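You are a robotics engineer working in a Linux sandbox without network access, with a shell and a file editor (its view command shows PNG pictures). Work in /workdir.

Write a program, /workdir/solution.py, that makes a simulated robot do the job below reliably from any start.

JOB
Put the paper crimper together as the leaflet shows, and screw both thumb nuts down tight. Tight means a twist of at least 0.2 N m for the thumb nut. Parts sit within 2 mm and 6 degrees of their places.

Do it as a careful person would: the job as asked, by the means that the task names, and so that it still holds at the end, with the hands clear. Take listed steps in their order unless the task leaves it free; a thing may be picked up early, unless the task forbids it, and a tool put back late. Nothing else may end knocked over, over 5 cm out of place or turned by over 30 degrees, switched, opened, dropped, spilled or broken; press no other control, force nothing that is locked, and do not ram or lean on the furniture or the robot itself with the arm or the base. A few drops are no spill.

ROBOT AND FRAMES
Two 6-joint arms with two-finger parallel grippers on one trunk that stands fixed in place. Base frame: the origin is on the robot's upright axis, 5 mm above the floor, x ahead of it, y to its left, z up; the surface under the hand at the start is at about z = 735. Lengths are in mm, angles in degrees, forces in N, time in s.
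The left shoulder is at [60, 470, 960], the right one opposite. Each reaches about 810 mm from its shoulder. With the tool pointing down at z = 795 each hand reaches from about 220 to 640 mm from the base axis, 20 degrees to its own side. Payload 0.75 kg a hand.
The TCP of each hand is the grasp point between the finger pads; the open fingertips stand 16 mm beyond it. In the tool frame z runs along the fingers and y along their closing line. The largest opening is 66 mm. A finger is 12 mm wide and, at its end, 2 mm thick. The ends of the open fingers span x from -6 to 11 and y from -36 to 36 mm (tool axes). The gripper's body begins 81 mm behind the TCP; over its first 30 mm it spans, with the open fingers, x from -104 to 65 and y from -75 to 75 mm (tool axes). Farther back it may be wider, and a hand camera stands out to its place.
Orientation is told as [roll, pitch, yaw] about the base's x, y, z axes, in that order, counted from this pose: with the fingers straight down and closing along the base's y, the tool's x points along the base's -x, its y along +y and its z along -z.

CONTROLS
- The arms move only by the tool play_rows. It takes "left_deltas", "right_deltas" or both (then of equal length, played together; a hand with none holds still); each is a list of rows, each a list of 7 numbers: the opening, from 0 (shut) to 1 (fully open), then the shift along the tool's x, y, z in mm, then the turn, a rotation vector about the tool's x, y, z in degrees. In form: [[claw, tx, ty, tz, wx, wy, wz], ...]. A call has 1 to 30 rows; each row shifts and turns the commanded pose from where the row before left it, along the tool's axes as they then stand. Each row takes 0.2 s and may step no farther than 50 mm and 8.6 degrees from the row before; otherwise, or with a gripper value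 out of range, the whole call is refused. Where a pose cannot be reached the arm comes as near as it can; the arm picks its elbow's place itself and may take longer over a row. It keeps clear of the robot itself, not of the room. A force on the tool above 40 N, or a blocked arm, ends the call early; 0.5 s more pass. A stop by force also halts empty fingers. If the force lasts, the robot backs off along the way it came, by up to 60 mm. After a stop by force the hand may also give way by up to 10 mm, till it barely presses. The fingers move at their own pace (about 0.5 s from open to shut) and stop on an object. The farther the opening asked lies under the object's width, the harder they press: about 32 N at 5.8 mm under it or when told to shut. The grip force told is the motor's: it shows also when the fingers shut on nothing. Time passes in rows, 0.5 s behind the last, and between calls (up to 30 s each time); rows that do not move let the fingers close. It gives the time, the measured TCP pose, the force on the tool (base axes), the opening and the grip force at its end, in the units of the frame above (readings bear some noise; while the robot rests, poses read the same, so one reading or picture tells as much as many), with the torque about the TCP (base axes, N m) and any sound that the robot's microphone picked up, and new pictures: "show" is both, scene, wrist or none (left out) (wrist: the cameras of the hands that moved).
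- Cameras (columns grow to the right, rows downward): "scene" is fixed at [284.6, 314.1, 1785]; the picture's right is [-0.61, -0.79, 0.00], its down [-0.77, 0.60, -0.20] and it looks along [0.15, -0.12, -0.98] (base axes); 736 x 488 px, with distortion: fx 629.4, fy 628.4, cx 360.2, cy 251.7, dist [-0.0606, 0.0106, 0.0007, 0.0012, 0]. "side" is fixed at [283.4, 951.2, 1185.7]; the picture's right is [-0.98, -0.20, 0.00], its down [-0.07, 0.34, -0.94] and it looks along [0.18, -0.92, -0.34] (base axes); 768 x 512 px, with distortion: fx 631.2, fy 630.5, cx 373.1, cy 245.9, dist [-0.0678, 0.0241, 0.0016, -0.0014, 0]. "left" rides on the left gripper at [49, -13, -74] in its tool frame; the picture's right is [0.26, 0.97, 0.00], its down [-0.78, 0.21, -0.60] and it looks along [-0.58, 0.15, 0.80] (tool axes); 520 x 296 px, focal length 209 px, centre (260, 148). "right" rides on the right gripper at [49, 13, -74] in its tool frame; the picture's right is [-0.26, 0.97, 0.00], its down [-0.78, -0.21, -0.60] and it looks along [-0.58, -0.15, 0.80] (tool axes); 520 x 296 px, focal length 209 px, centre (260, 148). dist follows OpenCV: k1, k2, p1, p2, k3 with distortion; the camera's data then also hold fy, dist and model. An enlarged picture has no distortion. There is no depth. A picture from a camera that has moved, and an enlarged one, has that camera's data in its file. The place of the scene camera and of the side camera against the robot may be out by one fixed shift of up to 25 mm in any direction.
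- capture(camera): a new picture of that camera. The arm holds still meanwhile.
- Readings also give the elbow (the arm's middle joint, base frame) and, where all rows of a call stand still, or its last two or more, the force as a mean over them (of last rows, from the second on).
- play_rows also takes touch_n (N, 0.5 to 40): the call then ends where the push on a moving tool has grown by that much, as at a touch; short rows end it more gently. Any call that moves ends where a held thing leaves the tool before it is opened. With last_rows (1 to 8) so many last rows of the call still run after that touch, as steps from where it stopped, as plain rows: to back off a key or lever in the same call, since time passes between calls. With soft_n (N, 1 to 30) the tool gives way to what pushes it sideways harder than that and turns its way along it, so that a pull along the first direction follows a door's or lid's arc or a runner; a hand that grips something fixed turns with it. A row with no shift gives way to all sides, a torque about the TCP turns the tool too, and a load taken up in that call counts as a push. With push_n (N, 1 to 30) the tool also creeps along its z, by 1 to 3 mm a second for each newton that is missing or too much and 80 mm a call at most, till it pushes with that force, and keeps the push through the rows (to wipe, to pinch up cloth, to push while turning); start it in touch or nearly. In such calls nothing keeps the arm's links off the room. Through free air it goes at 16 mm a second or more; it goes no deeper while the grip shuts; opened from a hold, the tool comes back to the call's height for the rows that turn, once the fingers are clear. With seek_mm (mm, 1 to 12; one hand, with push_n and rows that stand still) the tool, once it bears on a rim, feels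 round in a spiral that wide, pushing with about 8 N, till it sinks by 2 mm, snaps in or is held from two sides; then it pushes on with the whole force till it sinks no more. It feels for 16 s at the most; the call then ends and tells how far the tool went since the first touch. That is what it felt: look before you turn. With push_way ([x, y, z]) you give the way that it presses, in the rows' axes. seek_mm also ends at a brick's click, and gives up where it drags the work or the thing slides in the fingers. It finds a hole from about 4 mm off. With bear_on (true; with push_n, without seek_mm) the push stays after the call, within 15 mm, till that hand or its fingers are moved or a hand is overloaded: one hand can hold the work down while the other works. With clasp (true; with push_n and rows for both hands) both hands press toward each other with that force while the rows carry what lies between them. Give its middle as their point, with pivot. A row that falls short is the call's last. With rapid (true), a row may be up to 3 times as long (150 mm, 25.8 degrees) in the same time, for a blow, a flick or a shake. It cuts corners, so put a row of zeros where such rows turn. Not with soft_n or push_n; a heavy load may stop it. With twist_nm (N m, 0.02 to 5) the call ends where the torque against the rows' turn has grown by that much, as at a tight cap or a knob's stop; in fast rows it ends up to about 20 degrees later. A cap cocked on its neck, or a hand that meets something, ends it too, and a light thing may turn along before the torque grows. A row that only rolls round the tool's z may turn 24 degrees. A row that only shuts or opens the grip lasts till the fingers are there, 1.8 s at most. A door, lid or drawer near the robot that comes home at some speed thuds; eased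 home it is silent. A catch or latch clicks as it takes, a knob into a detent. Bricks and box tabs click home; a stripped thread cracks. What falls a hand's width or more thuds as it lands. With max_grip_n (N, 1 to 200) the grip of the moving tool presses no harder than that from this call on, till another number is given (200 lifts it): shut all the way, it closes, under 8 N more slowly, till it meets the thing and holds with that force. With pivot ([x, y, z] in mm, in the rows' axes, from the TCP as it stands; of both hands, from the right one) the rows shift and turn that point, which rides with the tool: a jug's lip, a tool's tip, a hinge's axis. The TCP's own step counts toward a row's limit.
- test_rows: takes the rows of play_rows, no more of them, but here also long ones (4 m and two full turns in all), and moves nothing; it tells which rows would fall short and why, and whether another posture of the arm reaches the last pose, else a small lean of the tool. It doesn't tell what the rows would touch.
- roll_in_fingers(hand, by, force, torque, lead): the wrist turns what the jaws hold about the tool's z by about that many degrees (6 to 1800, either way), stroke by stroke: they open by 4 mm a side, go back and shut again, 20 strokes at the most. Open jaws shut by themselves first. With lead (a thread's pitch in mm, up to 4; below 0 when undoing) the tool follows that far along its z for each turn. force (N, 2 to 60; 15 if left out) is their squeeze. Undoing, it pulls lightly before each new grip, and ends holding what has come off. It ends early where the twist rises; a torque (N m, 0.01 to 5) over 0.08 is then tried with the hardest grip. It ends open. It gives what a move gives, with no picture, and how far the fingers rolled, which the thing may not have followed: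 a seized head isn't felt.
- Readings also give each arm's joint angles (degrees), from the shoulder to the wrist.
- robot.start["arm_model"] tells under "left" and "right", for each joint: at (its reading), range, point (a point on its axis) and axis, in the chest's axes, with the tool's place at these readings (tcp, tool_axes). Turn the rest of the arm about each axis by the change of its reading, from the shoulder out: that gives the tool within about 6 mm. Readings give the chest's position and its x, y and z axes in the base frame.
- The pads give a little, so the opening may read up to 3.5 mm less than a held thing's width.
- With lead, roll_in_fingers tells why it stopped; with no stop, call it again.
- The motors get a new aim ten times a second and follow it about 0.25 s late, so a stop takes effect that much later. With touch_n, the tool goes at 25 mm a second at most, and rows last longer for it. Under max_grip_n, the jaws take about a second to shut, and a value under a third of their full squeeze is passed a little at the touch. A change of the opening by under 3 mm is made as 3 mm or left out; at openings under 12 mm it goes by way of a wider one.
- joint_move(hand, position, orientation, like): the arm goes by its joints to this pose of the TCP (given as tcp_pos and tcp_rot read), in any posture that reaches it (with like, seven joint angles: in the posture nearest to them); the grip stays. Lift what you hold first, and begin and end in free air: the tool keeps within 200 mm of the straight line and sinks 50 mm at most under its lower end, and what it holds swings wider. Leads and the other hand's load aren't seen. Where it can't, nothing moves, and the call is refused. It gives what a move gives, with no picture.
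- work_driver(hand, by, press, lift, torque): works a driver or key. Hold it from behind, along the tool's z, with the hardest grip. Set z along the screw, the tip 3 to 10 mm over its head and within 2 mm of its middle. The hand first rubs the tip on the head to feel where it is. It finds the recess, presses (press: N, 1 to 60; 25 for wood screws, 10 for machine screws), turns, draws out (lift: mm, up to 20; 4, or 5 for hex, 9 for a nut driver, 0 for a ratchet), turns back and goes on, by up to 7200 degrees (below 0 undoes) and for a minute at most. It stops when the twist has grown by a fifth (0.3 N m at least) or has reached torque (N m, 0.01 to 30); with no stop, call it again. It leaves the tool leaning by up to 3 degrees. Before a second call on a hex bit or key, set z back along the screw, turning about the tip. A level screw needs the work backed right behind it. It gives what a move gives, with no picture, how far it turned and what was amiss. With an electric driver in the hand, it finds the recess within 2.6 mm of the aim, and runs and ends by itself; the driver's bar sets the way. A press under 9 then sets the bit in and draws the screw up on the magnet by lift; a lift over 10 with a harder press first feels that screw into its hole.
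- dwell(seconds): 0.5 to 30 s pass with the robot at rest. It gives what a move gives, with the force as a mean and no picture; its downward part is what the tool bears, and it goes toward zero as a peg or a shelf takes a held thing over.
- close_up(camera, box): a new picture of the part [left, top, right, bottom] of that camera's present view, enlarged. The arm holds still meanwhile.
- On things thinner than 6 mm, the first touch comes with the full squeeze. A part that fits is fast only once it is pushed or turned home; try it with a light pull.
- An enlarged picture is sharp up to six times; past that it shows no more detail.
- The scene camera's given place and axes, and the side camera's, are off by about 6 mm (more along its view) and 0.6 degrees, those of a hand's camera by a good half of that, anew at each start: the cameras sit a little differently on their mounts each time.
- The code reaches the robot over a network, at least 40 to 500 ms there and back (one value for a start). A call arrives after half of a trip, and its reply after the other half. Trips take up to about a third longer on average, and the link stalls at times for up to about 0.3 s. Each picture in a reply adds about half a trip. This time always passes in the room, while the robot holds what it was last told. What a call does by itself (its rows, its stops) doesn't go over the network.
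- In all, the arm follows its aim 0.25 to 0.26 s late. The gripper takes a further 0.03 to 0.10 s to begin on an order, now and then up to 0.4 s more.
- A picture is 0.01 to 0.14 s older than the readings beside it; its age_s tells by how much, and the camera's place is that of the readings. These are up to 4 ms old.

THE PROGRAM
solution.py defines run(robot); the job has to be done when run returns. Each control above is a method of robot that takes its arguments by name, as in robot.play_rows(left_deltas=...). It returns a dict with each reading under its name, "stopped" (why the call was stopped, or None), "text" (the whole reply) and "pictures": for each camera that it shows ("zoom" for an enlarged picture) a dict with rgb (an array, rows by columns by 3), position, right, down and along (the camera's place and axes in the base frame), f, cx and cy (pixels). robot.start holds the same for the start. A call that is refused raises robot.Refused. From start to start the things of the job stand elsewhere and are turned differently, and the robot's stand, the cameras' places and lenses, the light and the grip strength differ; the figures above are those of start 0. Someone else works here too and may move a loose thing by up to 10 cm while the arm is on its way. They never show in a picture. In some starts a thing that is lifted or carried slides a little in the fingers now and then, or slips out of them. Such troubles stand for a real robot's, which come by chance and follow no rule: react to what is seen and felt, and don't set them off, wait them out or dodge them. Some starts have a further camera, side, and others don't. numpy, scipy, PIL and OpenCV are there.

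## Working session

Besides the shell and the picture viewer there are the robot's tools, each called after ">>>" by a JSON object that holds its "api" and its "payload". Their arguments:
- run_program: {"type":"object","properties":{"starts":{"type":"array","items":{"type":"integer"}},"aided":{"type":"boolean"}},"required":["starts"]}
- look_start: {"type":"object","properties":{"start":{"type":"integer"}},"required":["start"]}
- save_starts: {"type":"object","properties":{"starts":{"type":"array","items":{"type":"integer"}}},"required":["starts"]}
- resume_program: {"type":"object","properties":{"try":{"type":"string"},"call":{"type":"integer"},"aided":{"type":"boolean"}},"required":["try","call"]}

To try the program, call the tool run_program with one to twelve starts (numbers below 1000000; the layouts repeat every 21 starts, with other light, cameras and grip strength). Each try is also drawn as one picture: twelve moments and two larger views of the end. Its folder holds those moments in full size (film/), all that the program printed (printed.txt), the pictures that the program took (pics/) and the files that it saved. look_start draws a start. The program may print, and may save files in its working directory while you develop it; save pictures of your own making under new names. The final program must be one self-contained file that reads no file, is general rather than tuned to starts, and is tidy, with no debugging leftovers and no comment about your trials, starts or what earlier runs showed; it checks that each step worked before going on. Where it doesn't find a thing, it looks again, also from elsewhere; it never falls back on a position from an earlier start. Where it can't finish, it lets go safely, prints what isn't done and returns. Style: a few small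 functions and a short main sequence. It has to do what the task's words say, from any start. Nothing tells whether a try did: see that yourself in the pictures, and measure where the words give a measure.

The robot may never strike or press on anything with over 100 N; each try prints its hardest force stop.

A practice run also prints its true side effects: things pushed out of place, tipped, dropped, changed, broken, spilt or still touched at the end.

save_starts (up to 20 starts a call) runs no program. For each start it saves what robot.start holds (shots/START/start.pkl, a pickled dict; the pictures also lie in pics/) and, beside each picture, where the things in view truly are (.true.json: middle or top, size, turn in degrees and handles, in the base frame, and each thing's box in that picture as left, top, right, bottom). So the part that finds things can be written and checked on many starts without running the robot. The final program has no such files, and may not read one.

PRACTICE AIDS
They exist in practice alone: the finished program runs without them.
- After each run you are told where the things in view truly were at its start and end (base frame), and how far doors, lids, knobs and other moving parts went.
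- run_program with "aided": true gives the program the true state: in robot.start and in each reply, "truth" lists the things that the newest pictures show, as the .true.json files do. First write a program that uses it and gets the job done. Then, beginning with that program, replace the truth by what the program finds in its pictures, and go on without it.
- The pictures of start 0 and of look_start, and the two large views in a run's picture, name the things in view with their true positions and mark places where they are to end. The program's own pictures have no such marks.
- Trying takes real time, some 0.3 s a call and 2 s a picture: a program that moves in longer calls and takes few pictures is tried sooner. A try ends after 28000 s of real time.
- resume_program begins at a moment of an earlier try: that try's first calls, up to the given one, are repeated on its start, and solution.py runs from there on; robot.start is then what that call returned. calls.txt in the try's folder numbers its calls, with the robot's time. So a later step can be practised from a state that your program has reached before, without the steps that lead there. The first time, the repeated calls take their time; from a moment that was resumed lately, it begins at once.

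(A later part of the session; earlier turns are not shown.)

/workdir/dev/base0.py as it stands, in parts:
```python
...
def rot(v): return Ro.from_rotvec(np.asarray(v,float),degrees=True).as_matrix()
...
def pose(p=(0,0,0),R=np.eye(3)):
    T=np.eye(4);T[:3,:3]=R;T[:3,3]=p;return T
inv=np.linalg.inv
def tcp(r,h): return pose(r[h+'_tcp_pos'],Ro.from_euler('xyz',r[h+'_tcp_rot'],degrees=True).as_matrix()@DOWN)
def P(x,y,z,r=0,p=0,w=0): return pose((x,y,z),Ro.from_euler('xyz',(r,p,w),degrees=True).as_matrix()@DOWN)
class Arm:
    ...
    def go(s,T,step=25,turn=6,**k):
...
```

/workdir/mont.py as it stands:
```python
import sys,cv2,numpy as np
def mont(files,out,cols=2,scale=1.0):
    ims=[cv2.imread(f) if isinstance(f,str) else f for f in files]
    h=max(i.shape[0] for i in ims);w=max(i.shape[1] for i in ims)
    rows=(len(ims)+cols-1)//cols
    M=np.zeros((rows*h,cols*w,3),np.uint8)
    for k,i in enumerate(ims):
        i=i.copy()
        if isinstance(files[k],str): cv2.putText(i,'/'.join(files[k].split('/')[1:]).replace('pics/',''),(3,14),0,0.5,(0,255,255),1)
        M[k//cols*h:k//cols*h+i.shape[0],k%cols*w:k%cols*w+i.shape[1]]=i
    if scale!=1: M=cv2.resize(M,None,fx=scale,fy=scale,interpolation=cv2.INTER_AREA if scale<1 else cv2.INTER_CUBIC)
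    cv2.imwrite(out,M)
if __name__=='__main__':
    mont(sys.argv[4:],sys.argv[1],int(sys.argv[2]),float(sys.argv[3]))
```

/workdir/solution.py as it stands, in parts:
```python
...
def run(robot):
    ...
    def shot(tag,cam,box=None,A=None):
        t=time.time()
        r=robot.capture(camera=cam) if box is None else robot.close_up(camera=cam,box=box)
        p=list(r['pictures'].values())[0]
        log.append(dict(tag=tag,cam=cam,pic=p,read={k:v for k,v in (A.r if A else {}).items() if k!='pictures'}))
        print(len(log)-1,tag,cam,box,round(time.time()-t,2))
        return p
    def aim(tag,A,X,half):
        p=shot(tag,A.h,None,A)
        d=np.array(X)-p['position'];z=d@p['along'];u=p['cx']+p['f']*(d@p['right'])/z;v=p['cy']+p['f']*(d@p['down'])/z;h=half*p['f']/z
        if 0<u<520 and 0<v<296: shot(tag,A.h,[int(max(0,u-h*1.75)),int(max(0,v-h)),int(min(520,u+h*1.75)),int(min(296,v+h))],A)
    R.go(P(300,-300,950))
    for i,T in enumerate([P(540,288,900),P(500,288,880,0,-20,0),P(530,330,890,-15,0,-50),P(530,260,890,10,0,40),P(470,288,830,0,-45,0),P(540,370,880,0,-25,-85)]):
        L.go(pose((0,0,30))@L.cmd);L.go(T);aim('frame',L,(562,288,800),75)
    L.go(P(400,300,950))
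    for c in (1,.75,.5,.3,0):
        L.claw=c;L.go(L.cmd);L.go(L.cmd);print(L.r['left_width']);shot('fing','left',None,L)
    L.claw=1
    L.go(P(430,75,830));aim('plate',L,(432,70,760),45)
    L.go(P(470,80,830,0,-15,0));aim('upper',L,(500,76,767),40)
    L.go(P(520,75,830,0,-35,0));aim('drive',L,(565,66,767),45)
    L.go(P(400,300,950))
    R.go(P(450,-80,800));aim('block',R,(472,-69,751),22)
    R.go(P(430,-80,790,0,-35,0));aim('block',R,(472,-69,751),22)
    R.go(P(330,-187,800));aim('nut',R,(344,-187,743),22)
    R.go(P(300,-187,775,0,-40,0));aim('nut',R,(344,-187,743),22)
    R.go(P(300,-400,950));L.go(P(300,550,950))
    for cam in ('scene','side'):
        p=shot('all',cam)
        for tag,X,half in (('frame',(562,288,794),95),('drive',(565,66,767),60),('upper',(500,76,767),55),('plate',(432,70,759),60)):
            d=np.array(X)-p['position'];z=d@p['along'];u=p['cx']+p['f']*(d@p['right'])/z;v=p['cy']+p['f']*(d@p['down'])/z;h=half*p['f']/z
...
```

```bash
cd /workdir
cat >> dev/base0.py <<'E'
def Rz(a): return rot((0,0,a))
def Ry(a): return rot((0,a,0))
def Rx(a): return rot((a,0,0))
def fk(q,h,U=(59.55,300.),F=300.,W=199.8):
    s=-1 if h=='left' else 1
    return pose((60,-s*470,960),Rz(s*q[0])@Ry(q[1]))@pose((U[0],0,U[1]),Ry(q[2]))@pose((0,0,F),Rz(s*q[3])@Ry(q[4])@Rz(s*q[5]))@pose((0,0,W))
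E
python3 - <<'E'
s=open('/workdir/solution.py').read()
s=s.replace("P(470,288,830,0,-45,0),P(540,370,880,0,-25,-85)","P(470,288,830,0,-30,0),P(540,300,910,0,0,-85),P(545,380,880,0,-15,-85)")
s=s.replace("    R.go(P(450,-80,800))","    R.go(P(450,-80,850));R.go(P(450,-80,800))")
s=s.replace("shot('fing','left',None,L)","shot('fing','left',None,L);shot('fing','left',[170,60,350,160],L)")
open('/workdir/solution.py','w').write(s)
import sys; sys.path.insert(0,'dev')
from base0 import *
from scipy.optimize import least_squares
D=[]
for st in range(20):
    d=pickle.load(open(f'shots/{st}/start.pkl','rb'))
    for h in ('left','right'):
        m=d['arm_model'][h];D.append((np.delete(m['at'],2),h,np.array(m['tcp'])+(0,0,960),np.array(m['tool_axes']).T))
f=lambda x:np.concatenate([fk(q,h,x[:2],x[2],x[3])[:3,3]-p for q,h,p,R in D])
r=least_squares(f,[60,300,300,200]);print(r.x,np.abs(r.fun).max(),max(np.abs(fk(q,h)[:3,:3]-R).max() for q,h,p,R in D))
for h in ('left','right'):
  A=[]
  for st in range(20):
    d=pickle.load(open(f'shots/{st}/start.pkl','rb'));p=d['pictures'][h]
    C=pose(p['position'],np.c_[p['right'],p['down'],p['along']]);A.append(inv(tcp(d,h))@C)
  print(np.mean(A,0).round(4),np.std(A,0).max(0).round(3),[pickle.load(open(f'shots/{st}/start.pkl','rb'))['pictures'][h]['f'] for st in range(20)])
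print([pickle.load(open(f'shots/{st}/start.pkl','rb'))['pictures']['scene']['f'] for st in range(20)])
E
```

```text
[ 59.59160309 299.91483746 300.03374608 199.65725046] 0.0991631856260824 0.0009743415195473177
[[ 2.56100e-01 -7.75700e-01 -5.76800e-01  4.92821e+01]
 [ 9.66700e-01  2.05400e-01  1.52900e-01 -1.23391e+01]
 [-1.00000e-04 -5.96700e-01  8.02500e-01 -7.43613e+01]
 [ 0.00000e+00  0.00000e+00  0.00000e+00  1.00000e+00]] [0.001 0.001 0.001 0.189] [209.1, 209.1, 209.1, 209.1, 209.1, 209.1, 209.1, 209.1, 209.1, 209.1, 209.1, 209.1, 209.1, 209.1, 209.1, 209.1, 209.1, 209.1, 209.1, 209.1]
[[-2.55700e-01 -7.75900e-01 -5.76700e-01  4.83312e+01]
 [ 9.66800e-01 -2.05300e-01 -1.52400e-01  1.19207e+01]
 [-1.00000e-04 -5.96600e-01  8.02600e-01 -7.41113e+01]
 [ 0.00000e+00  0.00000e+00  0.00000e+00  1.00000e+00]] [0.001 0.001 0.001 0.225] [209.1, 209.1, 209.1, 209.1, 209.1, 209.1, 209.1, 209.1, 209.1, 209.1, 209.1, 209.1, 209.1, 209.1, 209.1, 209.1, 209.1, 209.1, 209.1, 209.1]
[629.4, 629.4, 629.4, 564.2, 481.5, 572.8, 629.4, 461.6, 539.4, 629.4, 464.0, 491.2, 588.6, 579.2, 629.4, 524.6, 475.6, 629.4, 629.4, 484.5]
```

>>> {"api": "run_program", "payload": {"starts": [0]}}

```text
start 0: the program ran to its end; ended at 73 s after 85 calls; force stops 0; side effects: none; picture: runs/006_start0/film.png
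truly, at the start (base frame, mm): crimper frame middle [562.0, 288.0, 794.0], turned -94.0 degrees; drive roller middle [565.0, 66.0, 767.0], turned 87.0 degrees; upper roller middle [500.0, 76.0, 767.0], turned -84.0 degrees; bearing block middle [497.0, -111.0, 751.0], turned -7.0 degrees; bearing block middle [472.0, -69.0, 751.0], turned -72.0 degrees; top plate middle [432.0, 70.0, 759.0], turned -90.0 degrees; thumb nut middle [315.0, 104.0, 743.0], turned -107.0 degrees; thumb nut middle [344.0, -187.0, 743.0], turned -148.0 degrees; crimper parts board middle [506.0, 6.0, 755.0], turned -90.0 degrees; crimper leaflet middle [793.0, 250.0, 868.0], turned -97.0 degrees
truly, at the end (base frame, mm): crimper frame middle [562.0, 288.0, 794.0], turned -94.0 degrees; drive roller middle [565.0, 66.0, 767.0], turned 87.0 degrees; upper roller middle [500.0, 76.0, 767.0], turned -84.0 degrees; bearing block middle [497.0, -111.0, 751.0], turned -7.0 degrees; bearing block middle [472.0, -69.0, 751.0], turned -72.0 degrees; top plate middle [432.0, 70.0, 759.0], turned -90.0 degrees; thumb nut middle [315.0, 104.0, 743.0], turned -107.0 degrees; thumb nut middle [344.0, -187.0, 743.0], turned -148.0 degrees
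 fing left None 0.26
21 fing left [170, 60, 350, 160] 0.26
  go left 1 43.7 [400. 300. 950.] [401.3, 298.5, 943.3] [0.5, 0.6, 0.0] [26.8, 8.5, 0.0, 101.9, -0.2, 70.3, 26.8] []
  go left 1 44.5 [400. 300. 950.] [401.3, 298.5, 943.3] [0.5, 0.6, 0.0] [26.8, 8.5, 0.0, 101.9, -0.2, 70.3, 26.8] []
0.0
22 fing left None 0.48
23 fing left [170, 60, 350, 160] 0.26
  go left 11 47.7 [430.  75. 830.] [429.3, 76.8, 828.5] [0.4, -0.2, -0.2] [47.0, 45.8, 0.0, 63.3, -0.4, 71.1, 46.8] []
24 plate left None 0.33
25 plate left [135, 18, 361, 148] 0.26
  go left 3 49.3 [470.  80. 830.] [468.7, 81.3, 816.1] [1.5, -13.8, -0.5] [47.5, 46.1, 0.0, 66.5, -12.8, 59.7, 52.9] []
26 upper left None 0.31
27 upper left [140, 55, 344, 172] 0.3
  go left 4 51.1 [520.  75. 830.] [520.6, 75.9, 828.3] [0.7, -34.8, -0.1] [48.8, 46.1, 0.0, 70.1, -37.1, 46.2, 71.0] []
28 drive left None 0.28
29 drive left [134, 14, 354, 140] 0.3
  go left 12 54.4 [400. 300. 950.] [401.7, 297.5, 942.9] [0.6, 0.2, 0.0] [27.0, 8.5, 0.0, 102.1, -0.5, 69.9, 27.1] []
  go right 12 57.5 [450. -80. 850.] [450.3, -82.2, 855.8] [0.4, -0.1, -0.1] [44.7, 46.0, 0.0, 57.6, 0.3, 76.1, 44.7] []
  go right 2 58.5 [450. -80. 800.] [452.7, -78.3, 810.6] [0.8, -0.5, -0.1] [44.8, 49.9, 0.0, 59.1, 0.2, 70.2, 44.8] []
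30 block right None 0.33
31 block right [224, 78, 334, 141] 0.29
  go right 6 60.6 [430. -80. 790.] [430.0, -84.4, 777.9] [-1.1, -34.0, 0.0] [56.4, 41.7, 0.0, 90.2, -48.5, 39.4, 92.8] []
32 block right None 0.31
33 block right [232, 83, 352, 151] 0.27
  go right 6 62.8 [ 330. -187.  800.] [330.7, -183.8, 793.6] [-0.3, 0.2, 0.5] [46.6, 25.5, 0.0, 109.5, 0.0, 45.4, 46.0] []
34 nut right None 0.57
35 nut right [204, 80, 320, 146] 0.3
  go right 7 65.1 [ 300. -187.  775.] [305.2, -182.4, 782.9] [1.9, -40.3, -1.7] [67.9, 24.9, 0.0, 130.0, -81.3, 36.9, 141.8] []
36 nut right None 0.31
37 nut right [194, 63, 312, 130] 0.25
  go right 12 68.5 [ 300. -400.  950.] [297.2, -399.0, 942.8] [0.7, 0.7, 0.3] [16.0, -15.8, 0.0, 129.9, 1.0, 66.4, 15.2] []
  go left 11 71.3 [300. 550. 950.] [300.7, 548.0, 948.9] [-0.3, -0.2, -0.1] [-18.2, -15.7, 0.0, 128.5, 0.4, 67.2, -18.5] []
38 all scene None 0.62
39 frame scene [208, 170, 326, 287] 0.49
40 drive scene [338, 117, 409, 188] 0.5
41 upper scene [360, 152, 425, 218] 0.52
42 plate scene [385, 179, 456, 251] 0.48
43 all side None 0.58
44 frame side [184, 270, 334, 421] 0.57
45 drive side [271, 256, 346, 331] 0.59
46 upper side [312, 264, 382, 334] 0.59
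47 plate side [352, 267, 428, 344] 0.6
```

```bash
cd /workdir; D=$(ls -d runs/* | tail -1); python3 - <<E
import pickle,cv2
from mont import mont
L=pickle.load(open('$D/log.pkl','rb'))
ims=[]
for i,l in enumerate(L):
    if l['cam'] in('left','right') and l['tag']!='frame' and (l['pic']['f']>300 or i in (14,18,22)) and i not in (17,21):
        im=l['pic']['rgb'][:,:,::-1].copy();cv2.putText(im,str(i),(3,14),0,.5,(0,255,255));ims.append(im)
mont(ims,'v/a.png',3)
E
```

```text
(no output)
```

View /workdir/v/a.png

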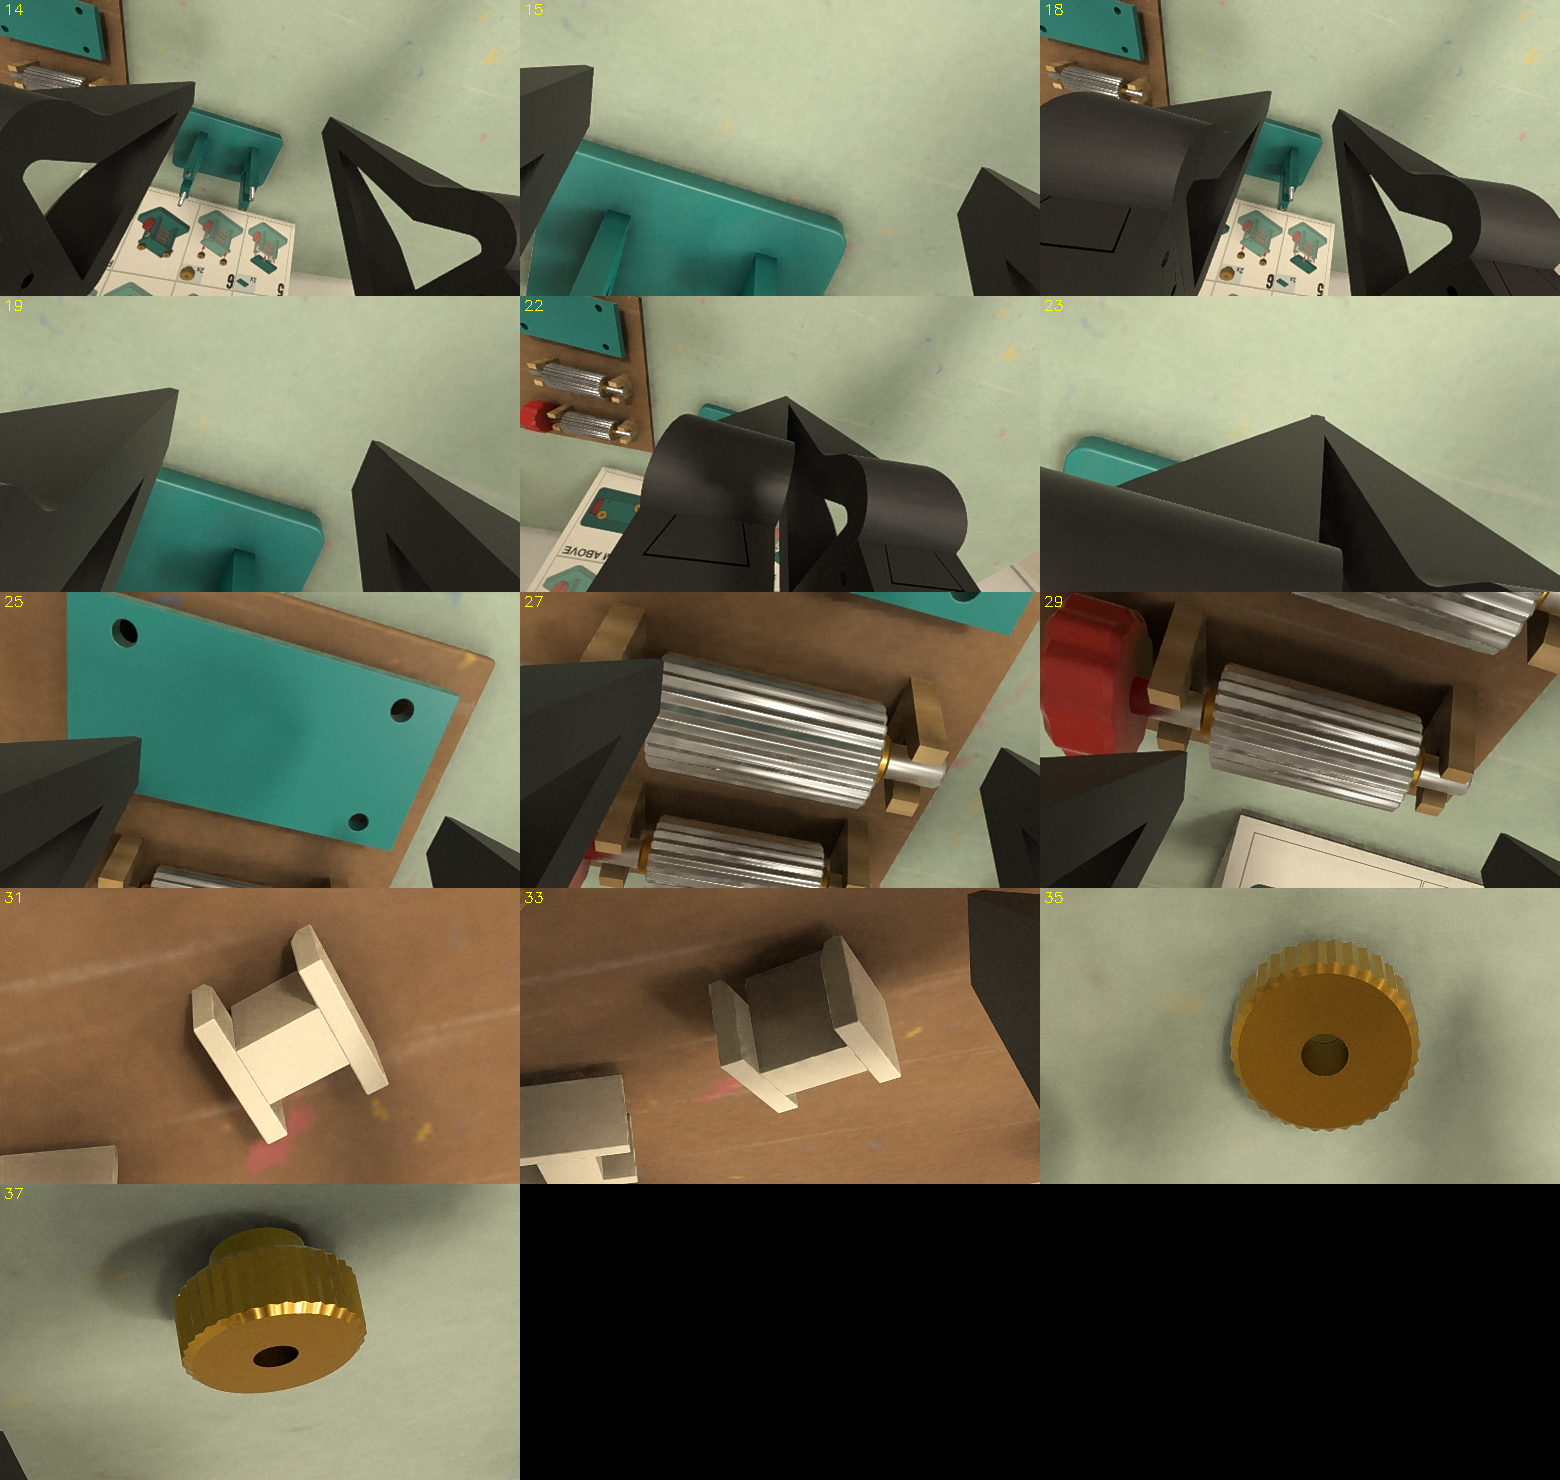

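```bash
cd /workdir; mkdir -p src
cat > src/a_geometry.py <<'E'
"""Assemble the paper crimper: two rollers, two bearing blocks, the top plate and two thumb nuts.

Every part is located by fitting the edges of its model to enlarged pictures. The hand camera sees
the held part and its place together, so the arm's own errors drop out of the alignment.
Poses are 4 x 4 matrices in mm; angles are in degrees.
"""
from itertools import product

import cv2
import numpy as np
from numpy.linalg import inv, norm
from scipy.optimize import least_squares
from scipy.spatial import ConvexHull
from scipy.spatial.transform import Rotation


# ---------------------------------------------------------------- poses

DOWN = np.diag([-1.0, 1.0, -1.0, 1.0])
UP = np.array([0.0, 0.0, 1.0])


def shift(x=0.0, y=0.0, z=0.0):
    pose = np.eye(4)
    pose[:3, 3] = x, y, z
    return pose


def turn(x=0.0, y=0.0, z=0.0):
    pose = np.eye(4)
    pose[:3, :3] = cv2.Rodrigues(np.radians([x, y, z]))[0]
    return pose


def from_step(step):
    return shift(*step[:3]) @ turn(*step[3:])


def to_step(pose):
    return np.r_[pose[:3, 3], Rotation.from_matrix(pose[:3, :3]).as_rotvec(degrees=True)]


def apply(pose, points):
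    return np.asarray(points, float) @ pose[:3, :3].T + pose[:3, 3]


def unit(vectors):
    return vectors / np.maximum(norm(vectors, axis=-1, keepdims=True), 1e-9)


def angle(a, b):
    return np.degrees(np.arccos(np.clip(unit(a) @ unit(b), -1, 1)))


def heading(vector):
    return np.degrees(np.arctan2(vector[1], vector[0]))


def swing(a, b):
    """The shortest turn that takes direction a to direction b."""
    return turn(*unit(np.cross(a, b) + 1e-9) * angle(a, b))


def placed(pose, position):
    pose = pose.copy()
    pose[:3, 3] = position
    return pose
E
cat > src/b_shapes.py <<'E'
# ---------------------------------------------------------------- shapes

def box(xs, ys, zs):
    return np.array(list(product(xs, ys, zs)), float)


def ring(radius, z, x=0.0, y=0.0, sides=32):
    around = np.arange(sides) * 2 * np.pi / sides
    return np.c_[x + radius * np.cos(around), y + radius * np.sin(around), np.full(sides, z)]


def lathe(profile, x=0.0, y=0.0):
    """A round body about z, from (radius, z) pairs."""
    return np.vstack([ring(radius, z, x, y) for radius, z in profile])


def spindle(profile):
    """A round body about x, from (radius, x) pairs."""
    return lathe(profile)[:, [2, 0, 1]]


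class Shape:
    """A union of convex bodies, with sample points on its edges and on the rims of its holes."""

    def __init__(self, bodies, spacing, rims=()):
        hulls = [ConvexHull(body) for body in bodies]
        self.bodies = [hull.points[hull.vertices] for hull in hulls]
        self.planes = [np.unique(hull.equations.round(5), axis=0) for hull in hulls]
        self.corners = np.vstack(self.bodies)
        edges = [edge for hull in hulls for edge in self.hull_edges(hull)]
        edges += [(a, b, face, face) for rim, face in rims for a, b in zip(rim, np.roll(rim, 1, 0))]
        samples, carry = [], spacing / 2
        for a, b, one, other in edges:
            length = norm(b - a)
            samples += [(a + (b - a) * s / length, (b - a) / length, one, other)
                        for s in np.arange(carry, length, spacing)]
            carry = (carry - length) % spacing
        points, tangents, one, other = np.array(samples, float).transpose(1, 0, 2)
        bend = (one * other).sum(1)
        beside = [self.depth(points + 0.2 * unit(a - b) + 0.02 * b) > 0 for a, b in ((one, other), (other, one))]
        flush = [self.depth(points + 0.2 * a - 0.02 * b) > 0 for a, b in ((one, other), (other, one))]
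        covered = self.depth(points + 0.1 * (one + other)) > 0
        real = ~(beside[0] & beside[1]) & (covered | ~(flush[0] | flush[1]))
        self.points, self.tangents = points[real], tangents[real]
        self.faces = np.stack([one, other])[:, real]
        self.sharp = ((bend < 0.8) | (bend > 0.99999))[real]

    @staticmethod
    def hull_edges(hull):
        for face, (corners, neighbours) in enumerate(zip(hull.simplices, hull.neighbors)):
            for k, other in enumerate(neighbours):
                normals = hull.equations[[face, other], :3]
                if face < other and normals[0] @ normals[1] < 0.9999:
                    yield *hull.points[np.delete(corners, k)], *normals

    def depth(self, points):
        """How deep points lie inside; outside, about minus their distance."""
        return np.max([-(points @ p[:, :3].T + p[:, 3]).max(-1) for p in self.planes], axis=0)

    def hides(self, points, eye):
        """Whether the shape stands between each of the points and the eye."""
        hidden = np.zeros(len(points), bool)
        for planes in self.planes:
            near, far = points @ planes[:, :3].T + planes[:, 3], planes[:, :3] @ eye + planes[:, 3]
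            cut = near / (near - far + 1e-12)
            enter = np.where(near > far, cut, 0).max(1, initial=0)
            hidden |= enter < np.where(near < far, cut, 1).min(1, initial=1)
        return hidden

    def edges_seen(self, eye):
        """Points and tangents of the edges that show from the eye."""
        front = ((eye - self.points) * self.faces).sum(-1) > 0
        index = np.flatnonzero((front[0] != front[1]) | (front[0] & self.sharp))
        outward = (self.faces[:, index] * np.where(front[:, index], 1, -0.5)[..., None]).sum(0)
        index = index[~self.hides(self.points[index] + 0.1 * outward, eye)]
        return self.points[index], self.tangents[index]
E
cat > src/d_vision.py <<'E'
# ---------------------------------------------------------------- pictures and edge fitting

class View:
    """A picture without distortion and the pose of its camera."""

    def __init__(self, picture, pose):
        self.rgb, self.pose, self.f = picture["rgb"], pose, picture["f"]
        self.centre = np.array([picture["cx"], picture["cy"]]) - 0.5
        self.size = np.array(self.rgb.shape[1::-1])
        self.slopes = {}

    def project(self, points):
        local = apply(inv(self.pose), points)
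        return self.centre + self.f * local[..., :2] / np.maximum(local[..., 2:], 1.0)

    def ray(self, pixel):
        return self.pose[:3, :3] @ np.r_[(pixel - self.centre) / self.f, 1.0]

    def on_level(self, pixel, z):
        ray = self.ray(pixel)
        return self.pose[:3, 3] + ray * (z - self.pose[2, 3]) / ray[2]

    def contains(self, pixels, margin=3):
        return ((pixels > margin) & (pixels < self.size - 1 - margin)).all(-1)

    def contrast(self, pixels, normals, blur):
        """The relative change of colour across the normals at rows of pixels."""
        if blur not in self.slopes:
            smooth = cv2.GaussianBlur(self.rgb.astype(np.float32), (0, 0), blur)
            level = cv2.GaussianBlur(smooth, (0, 0), 4 * blur + 4) + 25
            self.slopes[blur] = [cv2.Sobel(smooth, -1, *order) * (0.3 * (blur + 0.5)) / level
                                 for order in ((1, 0), (0, 1))]
        gx, gy = (cv2.remap(g, pixels.astype(np.float32), None, cv2.INTER_LINEAR) for g in self.slopes[blur])
        nx, ny = normals.T[:, :, None, None].astype(np.float32)
        return np.maximum(norm(gx * nx + gy * ny, axis=-1) - norm(gx * ny - gy * nx, axis=-1), 0)


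def outline(view, shape, pose, blockers=(), most=500):
    """The shape's visible edge points, with their pixels and their normals in the picture."""
    eye = view.pose[:3, 3]
    points, tangents = shape.edges_seen(apply(inv(pose), eye))
    world = apply(pose, points)
    pixels = view.project(world)
    keep = view.contains(pixels)
    for other, other_pose in blockers:
        keep[keep] = ~other.hides(apply(inv(other_pose), world[keep]), apply(inv(other_pose), eye))
    index = np.flatnonzero(keep)
    index = index[np.linspace(0, len(index) - 1, min(most, len(index))).astype(int)]
    along = unit(view.project(apply(pose, points[index] + 0.1 * tangents[index])) - pixels[index])
    return points[index], pixels[index], along[:, ::-1] * (1, -1)


def nearest_edges(view, pixels, normals, reach):
    """For each pixel, the offset along its normal to the likeliest edge, and that edge's weight."""
    blur = 0.8 if reach < 8 else 1.6
    offsets = np.linspace(-reach - 1, reach + 1, 2 * int((reach + 1) / (0.6 * blur)) + 1)
    profile = view.contrast(pixels[:, None] + offsets[:, None] * normals[:, None], normals, blur)
    before, peak, after = profile[:, :-2], profile[:, 1:-1], profile[:, 2:]
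    weight = peak ** 2 / (peak ** 2 + 0.05 ** 2) * ((peak >= before) & (peak > after))
    best = np.arange(len(pixels)), (weight * peak ** 0.3 * np.exp(-(offsets[1:-1] / reach) ** 2)).argmax(1)
    between = (after - before)[best] / (2 * (2 * peak - before - after)[best] + 1e-9)
    return offsets[1:-1][best[1]] + np.clip(between, -0.5, 0.5) * (offsets[1] - offsets[0]), weight[best]


def edge_terms(view, shape, pose, blockers, reach):
    """Linear equations for a small step of the pose that brings its edges onto those of the picture."""
    points, pixels, normals = outline(view, shape, pose, blockers)
    if len(points) < 8:
        return np.zeros((0, 6)), np.zeros(0), np.zeros(0)
    relative = inv(view.pose) @ pose
    local = apply(relative, points)
    pull = np.c_[normals, -(normals * local[:, :2]).sum(1) / local[:, 2]] * view.f / local[:, 2:]
    pull = pull @ relative[:3, :3]
    return np.c_[pull, np.radians(np.cross(points, pull))], *nearest_edges(view, pixels, normals, reach)


def fit(views, shape, guess, blockers=(), reaches=(12, 8, 5, 3, 2, 2), slack=(30, 30, 30, 20, 20, 20)):
    """Refine a pose, which may be off by slack along its own axes. Gives it with the share of edges found."""
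    pose, score = guess, 0.0
    prior = np.diag(1.0 / np.square(slack))
    for reach in reaches:
        terms = [edge_terms(view, shape, pose, blockers, reach) for view in views]
        slope, offset, weight = (np.concatenate(part) for part in zip(*terms))
        if len(offset) < 20:
            return pose, 0.0
        step, drift = np.zeros(6), to_step(inv(guess) @ pose)
        for spread in reach * np.array([0.8, 0.5, 0.35, 0.25, 0.25]):
            trust = weight / (1 + ((offset - slope @ step) / spread) ** 2) ** 2 / (2 * reach) ** 2
            step = np.linalg.solve(slope.T * trust @ slope + prior, slope.T * trust @ offset - prior @ drift)
        pose = pose @ from_step(step)
        score = np.mean(weight * np.exp(-(offset - slope @ step) ** 2 / 2))
    return pose, score


def slide(view, shape, pose, span, blockers=()):
    """Shift a pose across the view, by span mm at most, to where its edges match best."""
    points, pixels, normals = outline(view, shape, pose, blockers, most=160)
    if len(points) < 8:
        return pose
    scale = view.f / apply(inv(view.pose) @ pose, points)[:, 2].mean()
    line = np.linspace(-span * scale, span * scale, 2 * int(min(span * scale / 2.5, 24)) + 3)
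    moves = np.array(list(product(line, line)))
    contrast = view.contrast(pixels[:, None] + moves, normals, 1.6 if line[1] - line[0] < 3 else 3.0)
    move = moves[(contrast / (contrast + 0.08)).mean(0).argmax()]
    return shift(*view.pose[:3, :2] @ move / scale) @ pose


def camera_pose(picture):
    pose = shift(*picture["position"])
    axes = np.c_[picture["right"], picture["down"], picture["along"]]
    pose[:3, :3] = Rotation.from_matrix(axes).as_matrix()
    return pose
E
cat > build.py <<'E'
import glob,sys
def source():
    return '\n\n\n'.join(open(f).read().strip('\n') for f in sorted(glob.glob('/workdir/src/*.py')))+'\n'
if __name__=='__main__':
    open('/workdir/solution.py','w').write(source())
E
cat > dev/lib.py <<'E'
import sys,pickle,glob,json,time
sys.path.insert(0,'/workdir')
for _f in sorted(glob.glob('/workdir/src/*.py')): exec(compile(open(_f).read(),_f,'exec'))
from mont import mont
np.set_printoptions(precision=2,suppress=True,linewidth=160)
def draw(view,items,blockers=(),zoom=1,text=''):
    im=cv2.resize(view.rgb[:,:,::-1],None,fx=zoom,fy=zoom,interpolation=cv2.INTER_CUBIC).copy()
    for k,(shape,pose) in enumerate(items):
        _,px,_=outline(view,shape,pose,blockers,most=900)
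        for u,v in (px+.5)*zoom-.5: im[int(round(v)),int(round(u))]=[(0,0,255),(255,0,255),(0,255,255),(255,255,0)][k%4]
    cv2.putText(im,text,(3,14),0,.5,(0,255,255))
    return im
E
cat > dev/dims.py <<'E'
from lib import *
L=pickle.load(open('/workdir/runs/006_start0/log.pkl','rb'))
def frame_shape(d):
    b=[np.vstack([ring(d['r'],z,sx*(d['bx']-d['r']),sy*(d['by']-d['r'])) for sx in(-1,1) for sy in (-1,1) for z in (d['z0'],d['z1'])])]
    for s in (-1,1):
        xs=(s*d['xi'],s*d['xo'])
        b.append(box(xs,(-d['sl'],d['sl']),(d['z1'],d['zs'])))
        for t in (-1,1):
            b.append(np.vstack([box(xs,(t*d['sl'],t*d['w']),(d['z1'],d['zt']-d['cz'])),box(xs,(t*(d['sl']+d['cy']),t*d['w']),[d['zt']])]))
        b.append(lathe([(d['sr'],d['zt']),(d['sr'],d['sz']-1.2),(d['sr']-1.2,d['sz'])],s*d['sx'],s*d['sy']))
        b.append(lathe([(d['pr'],d['zt']),(d['pr'],d['pz']-1.2),(d['pr']-.8,d['pz'])],s*d['sx'],-s*d['sy']))
    return Shape(b,1.5)
def joint(make,d,free,views,poses,iters=4,blk=lambda v:()):
    for it in range(iters):
        S=make(d);res=[fit([v],S,p,blk(v),reaches=(8,5,3,2) if it<2 else (3,2,2)) for v,p in zip(views,poses)]
        poses[:]=[r[0] for r in res]
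        from scipy.spatial import cKDTree
        A=[];B=[];W=[];reach=[6,4,3,2,2,2,2,2][it]
        Sp=[make({**d,k:d[k]+.05,'_':1}) for k in free]
        for i,(v,p) in enumerate(zip(views,poses)):
            pts,px,n=outline(v,S,p,blk(v),most=3000);off,w=nearest_edges(v,px,n,reach)
            J=np.zeros((len(pts),len(free)+6*len(views)))
            for j in range(6):
                e=np.zeros(6);e[j]=.01;J[:,len(free)+6*i+j]=((v.project(apply(p@from_step(e),pts))-px)*n).sum(1)/.01
            i0=cKDTree(S.points).query(pts)[1]
            key=lambda s:np.c_[s.points,5*s.faces.sum(0),5*np.abs(s.tangents)]
            for j,s in enumerate(Sp):
                k=cKDTree(key(s)).query(key(S)[i0])[1];dv=s.points[k]-pts;t=s.tangents[k];dv-=t*(dv*t).sum(1)[:,None];bad=norm(dv,axis=1)>.12;dv[bad]=0;w=w*~bad
                J[:,j]=((v.project(apply(p,pts+dv))-px)*n).sum(1)/.05
            A.append(J);B.append(off);W.append(w*(res[i][1]>.2))
        A,B,W=map(np.concatenate,(A,B,W));x=np.zeros(A.shape[1])
        for sp in (1,.6,.4,.3,.3):
            t=W/(1+((B-A@x)/(sp*reach))**2)**2;x=np.linalg.solve(A.T*t@A+np.eye(len(x))*3,A.T*t@B)
        for j,k in enumerate(free): d[k]=round(float(d[k]+x[j]),2)
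        print(np.array([r[1] for r in res]))
    print(d);return make(d)
if __name__=='__main__':
    d=dict(r=14,bx=80,by=55,z0=1.5,z1=16,xi=34,xo=46,sl=5,w=25,zs=38,zt=98,cz=3,cy=2,sr=3,sz=118,sx=40,sy=17,pr=2.8,pz=104)
    S=frame_shape(d);T0=shift(562,288,735)@turn(z=-94)
    idx=[i for i,l in enumerate(L) if l['tag']=='frame' and l['pic']['f']>300]
    V=[View(L[i]['pic'],camera_pose(L[i]['pic'])) for i in idx]
    t=time.time();P=[fit([v],S,slide(v,S,T0,25))[0] for v in V];print(time.time()-t)
    S=joint(frame_shape,d,[k for k in d if k not in('bx','by')],V,P,6)
    for i,p in zip(idx,P): print(i,to_step(inv(T0)@p))
    mont([draw(v,[(S,p)],zoom=1.45 if v.size[0]<600 else 1) for v,p in zip(V,P)][2:3]+[draw(v,[(S,p)],zoom=1.45 if v.size[0]<600 else 1) for v,p in zip(V,P)][6:],'/workdir/v/a.png',2)
E
cd dev; python3 dims.py
```

```text
0.7975046634674072
[0.54 0.55 0.51 0.43 0.64 0.53 0.45 0.61 0.37]
[0.71 0.74 0.68 0.64 0.75 0.71 0.72 0.74 0.63]
[0.81 0.77 0.79 0.74 0.77 0.84 0.83 0.78 0.82]
[0.81 0.78 0.78 0.74 0.77 0.85 0.84 0.78 0.83]
[0.81 0.78 0.79 0.74 0.77 0.84 0.83 0.78 0.82]
[0.81 0.78 0.8  0.74 0.76 0.85 0.84 0.79 0.83]
{'r': 12.15, 'bx': 80, 'by': 55, 'z0': -2.07, 'z1': 14.59, 'xi': 34.21, 'xo': 46.29, 'sl': 5.36, 'w': 28.09, 'zs': 39.55, 'zt': 95.79, 'cz': 4.05, 'cy': 1.91, 'sr': 3.07, 'sz': 115.91, 'sx': 40.28, 'sy': 19.04, 'pr': 2.86, 'pz': 101.94}
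1 [-2.2   2.38 -0.64  1.23  0.79 -0.64]
3 [ 1.66  2.75  1.2   1.16  0.44 -1.13]
5 [-4.12  1.74 -2.71  0.93  1.18 -0.41]
7 [-0.57  2.16  0.06  1.33  0.84 -0.63]
9 [ 6.73  0.42  1.42  0.77 -0.09 -1.65]
11 [-3.45  4.66 -0.98  0.95  0.96 -0.53]
13 [-3.41  2.21 -4.07  0.75  1.26 -0.59]
39 [-23.51 -13.6    6.5    0.17   0.78  -0.42]
44 [ -2.48 -11.8   14.08  -0.37  -0.47  -0.19]
```

View /workdir/v/a.png

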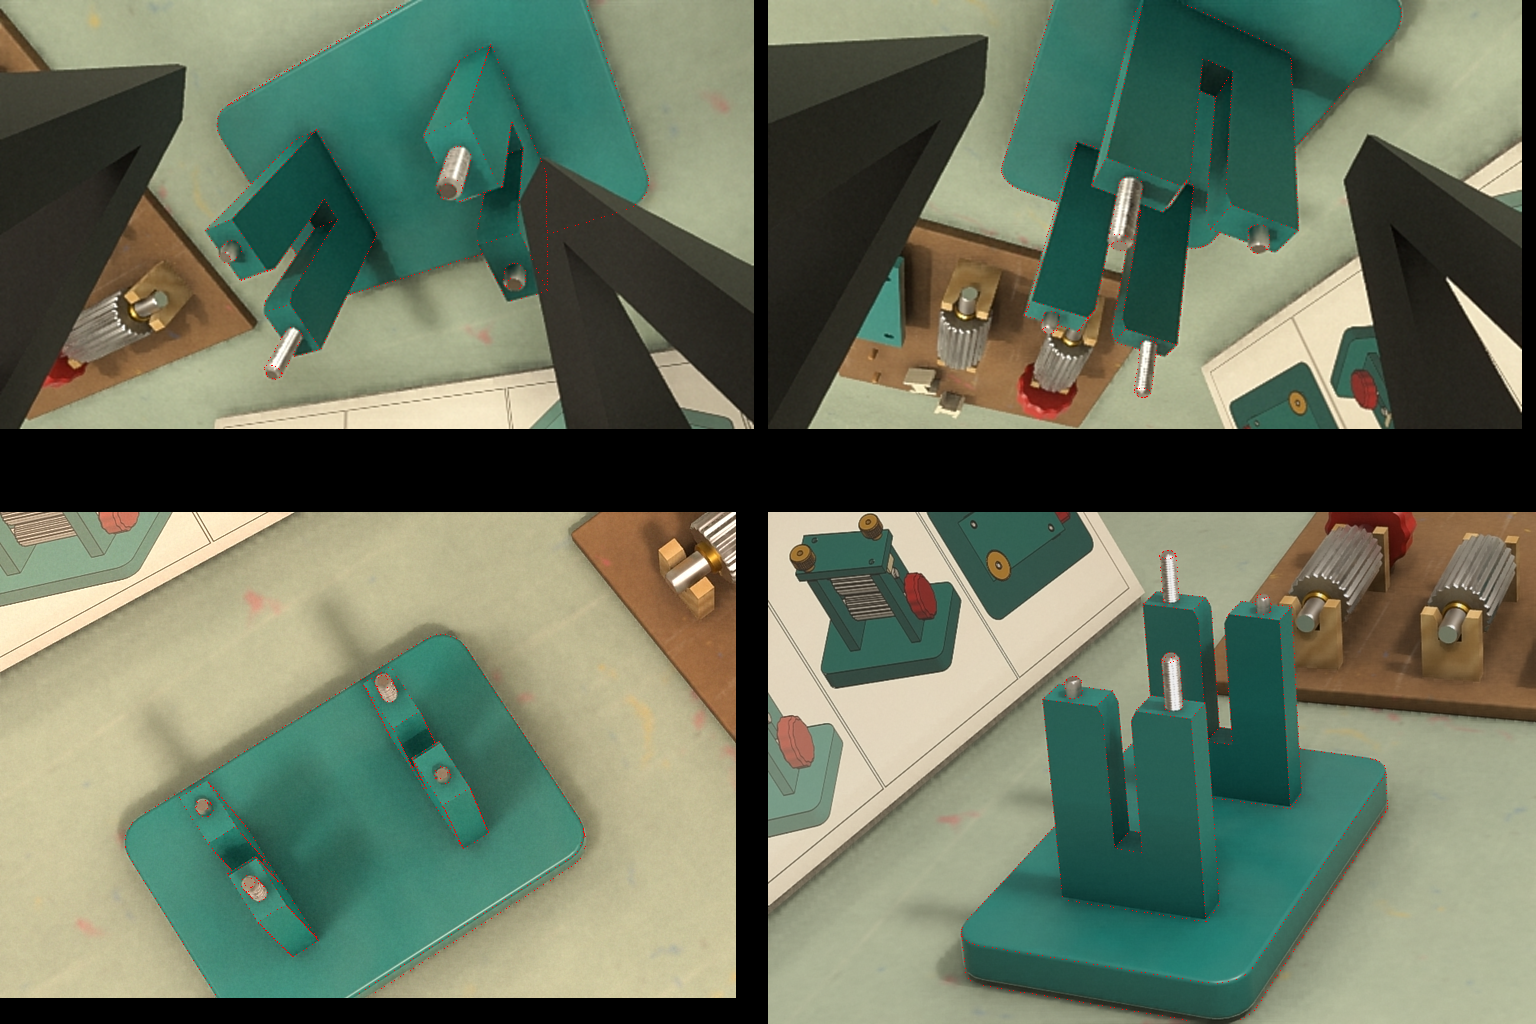

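```bash
cd /workdir/dev; cat > dims2.py <<'E'
from dims import *
def load(f):
    p=json.load(open(f+'.json'));p['rgb']=cv2.imread(f+'.png')[:,:,::-1].copy();return p
def views(idx): return [View(p,camera_pose(p)) for p in [L[i]['pic'] if isinstance(i,int) else load(i) for i in idx]]
def roller(d):
    b=[spindle([(d['r'],-d['l']),(d['r'],d['l'])])]
    for s in (-1,1):
        b.append(spindle([(d['cr'],s*d['l']),(d['cr'],s*d['cm']),(d['cr2'],s*d['cl'])]))
        b.append(spindle([(d['sr'],s*d['cl']),(d['sr'],s*(d['k0'] if s>0 and 'k0' in d else 50))]))
    if 'k0' in d: b.append(spindle([(d['kr']-1.5,d['k0']),(d['kr'],d['k0']+1.5),(d['kr'],d['k1']-1.5),(d['kr']-1.5,d['k1'])]))
    return Shape(b,1)
def plate(d):
    return Shape([box((-55,55),(-d['w'],d['w']),(-d['t'],4))],1,[(ring(d['r'] if s==t else d['r2'],z,s*d['x'],t*d['y']),UP*np.sign(z)) for s in(-1,1) for t in(-1,1) for z in(-4,4)])
def block(d):
    b=[np.vstack([box((-d['g'],d['g']),(-d['w'],d['w']),(d['nz'],d['wt'])),box((-d['gn'],d['gn']),(-d['nw'],d['nw']),[d['bz']])])]
    for s in(-1,1): b.append(np.vstack([box((s*d['g'],s*d['o']),(-11,11),(d['cz'],8)),box((s*d['cx'],s*d['o']),(-11,11),[d['fz']])]))
    return Shape(b,.4)
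def nut(d):
    return Shape([lathe([(d['r2'],8),(d['r'],d['z2']),(d['r'],d['z1']),(d['r2'],d['z0'])]),lathe([(d['hr'],d['z0']),(d['hr'],d['hz'])])],.5,[(ring(d['b'],8),UP),(ring(d['b'],-8),-UP)])
ims=[]
def go(make,d,fix,idx,T0,span=12):
    V=views(idx);S=make(d);P=[]
    for i,v in enumerate(V):
        T=T0[i] if isinstance(T0,list) else T0
        if v.size[0]==736: T=shift(-12,24,6)@T
        if v.size[0]==768: T=shift(-12,3,14)@T
        P.append(fit([v],S,slide(v,S,T,span),slack=(10,10,10,2,2,2))[0])
    S=joint(make,d,[k for k in d if k not in fix],V,P,6)
    for i,(v,p) in enumerate(zip(V,P)):
        T=T0[i] if isinstance(T0,list) else T0
        print(p[:3,3]-T[:3,3],to_step(p@inv(T))[3:])
    return [draw(v,[(S,p)])[:296,:520] if v.size[0]==520 else draw(v,[(S,p)])[max(0,int(v.project(p[:3,3])[1])-148):,max(0,int(v.project(p[:3,3])[0])-260):][:296,:520] for v,p in zip(V,P)]
if __name__=='__main__':
    Z='/workdir/runs/002_start0/pics/%03d_zoom'
    rd=dict(r=14.3,l=30,cr=6.5,cm=32,cr2=5.5,cl=33.5,sr=5)
    ims+=go(roller,dict(rd),[],[27,41,46],shift(500,76,767)@turn(z=-90))
    ims+=go(roller,dict(rd,k0=55,k1=71,kr=20.5),['l'],[29,40,45],shift(565,76,767)@turn(z=-90))
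    go(plate,dict(w=27,t=4,r=3.4,r2=3.4,x=40,y=19),[],[25,42,47],shift(432,70,759)@turn(z=-90))
    B=shift(472,-69,751)@turn(z=-72);B2=shift(497,-111,751)@turn(z=-7)
    ims+=go(block,dict(g=6.6,gn=6.6,w=5,nz=-5,wt=8,nw=3.5,bz=-8,o=10,cz=-3,cx=8,fz=-5),[],[31,33,Z%15,Z%15,Z%8,Z%8],[B,B,B,B2,B,B2],8)[:4]
    ims+=go(nut,dict(r=12.8,r2=11.6,z2=6.8,z1=-1.5,z0=-2.5,hr=7,hz=-8,b=3.2),['r'],[35,37,Z%14],[shift(344,-187,743)]*2+[shift(315,104,743)])[1:]
    mont(ims,'/workdir/v/a.png',3)
E
python3 dims2.py | grep -v '^\[0\.[0-9 .]*\]$'
```

```text
{'r': 14.27, 'l': 29.01, 'cr': 6.09, 'cm': 31.97, 'cr2': 5.4, 'cl': 33.11, 'sr': 4.75}
[-1.61 -4.03 -1.66] [-0.16  2.58 -0.36]
[-12.3   22.53   2.18] [-0.07  0.77  0.  ]
[-12.87  12.02  18.73] [-0.6  -3.15  0.44]
{'r': 14.47, 'l': 30, 'cr': 6.42, 'cm': 32.29, 'cr2': 5.35, 'cl': 33.28, 'sr': 4.97, 'k0': 54.22, 'k1': 70.42, 'kr': 20.81}
[ 0.3  -5.11 -2.55] [-0.24  2.25 -1.  ]
[-19.76  28.82  29.85] [ 6.13 -4.52  1.21]
[-13.84  13.45  18.73] [0.37 1.62 0.78]
{'w': 27.07, 't': 3.6, 'r': 3.38, 'r2': 3.35, 'x': 40.05, 'y': 19.1}
[ 0.04 -2.13 -3.21] [-0.18 -1.3  -0.05]
[-14.45  25.22   8.75] [ 1.94 -5.63  0.29]
[-11.57   3.06  14.57] [-0.65  0.33  0.41]
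{'g': 6.43, 'gn': 6.38, 'w': 5.02, 'nz': -6.65, 'wt': 8.09, 'nw': 3.98, 'bz': -7.98, 'o': 9.83, 'cz': -2.51, 'cx': 7.54, 'fz': -4.9}
[-0.25  3.76  0.61] [ 0.95 -0.27 -1.46]
[-2.11  3.73  0.12] [ 1.39  0.   -0.75]
[-11.02   1.23  14.99] [-0.81  0.14  0.25]
[-11.09  -2.48  14.19] [-0.66  0.22 -0.23]
[-13.44  22.82  -0.4 ] [ 0.65 -0.2  -0.29]
[-13.81  20.97  -2.87] [ 0.68 -0.36 -0.51]
{'r': 12.8, 'r2': 11.7, 'z2': 6.99, 'z1': -0.81, 'z0': -1.86, 'hr': 6.86, 'hz': -7.56, 'b': 3.16}
[-3.33  3.68  4.35] [ 0.56 -0.    0.1 ]
[-8.01  2.67  0.38] [ 1.15  0.71 -2.05]
[-13.03  26.15  26.93] [-0.44  0.39  0.32]
```

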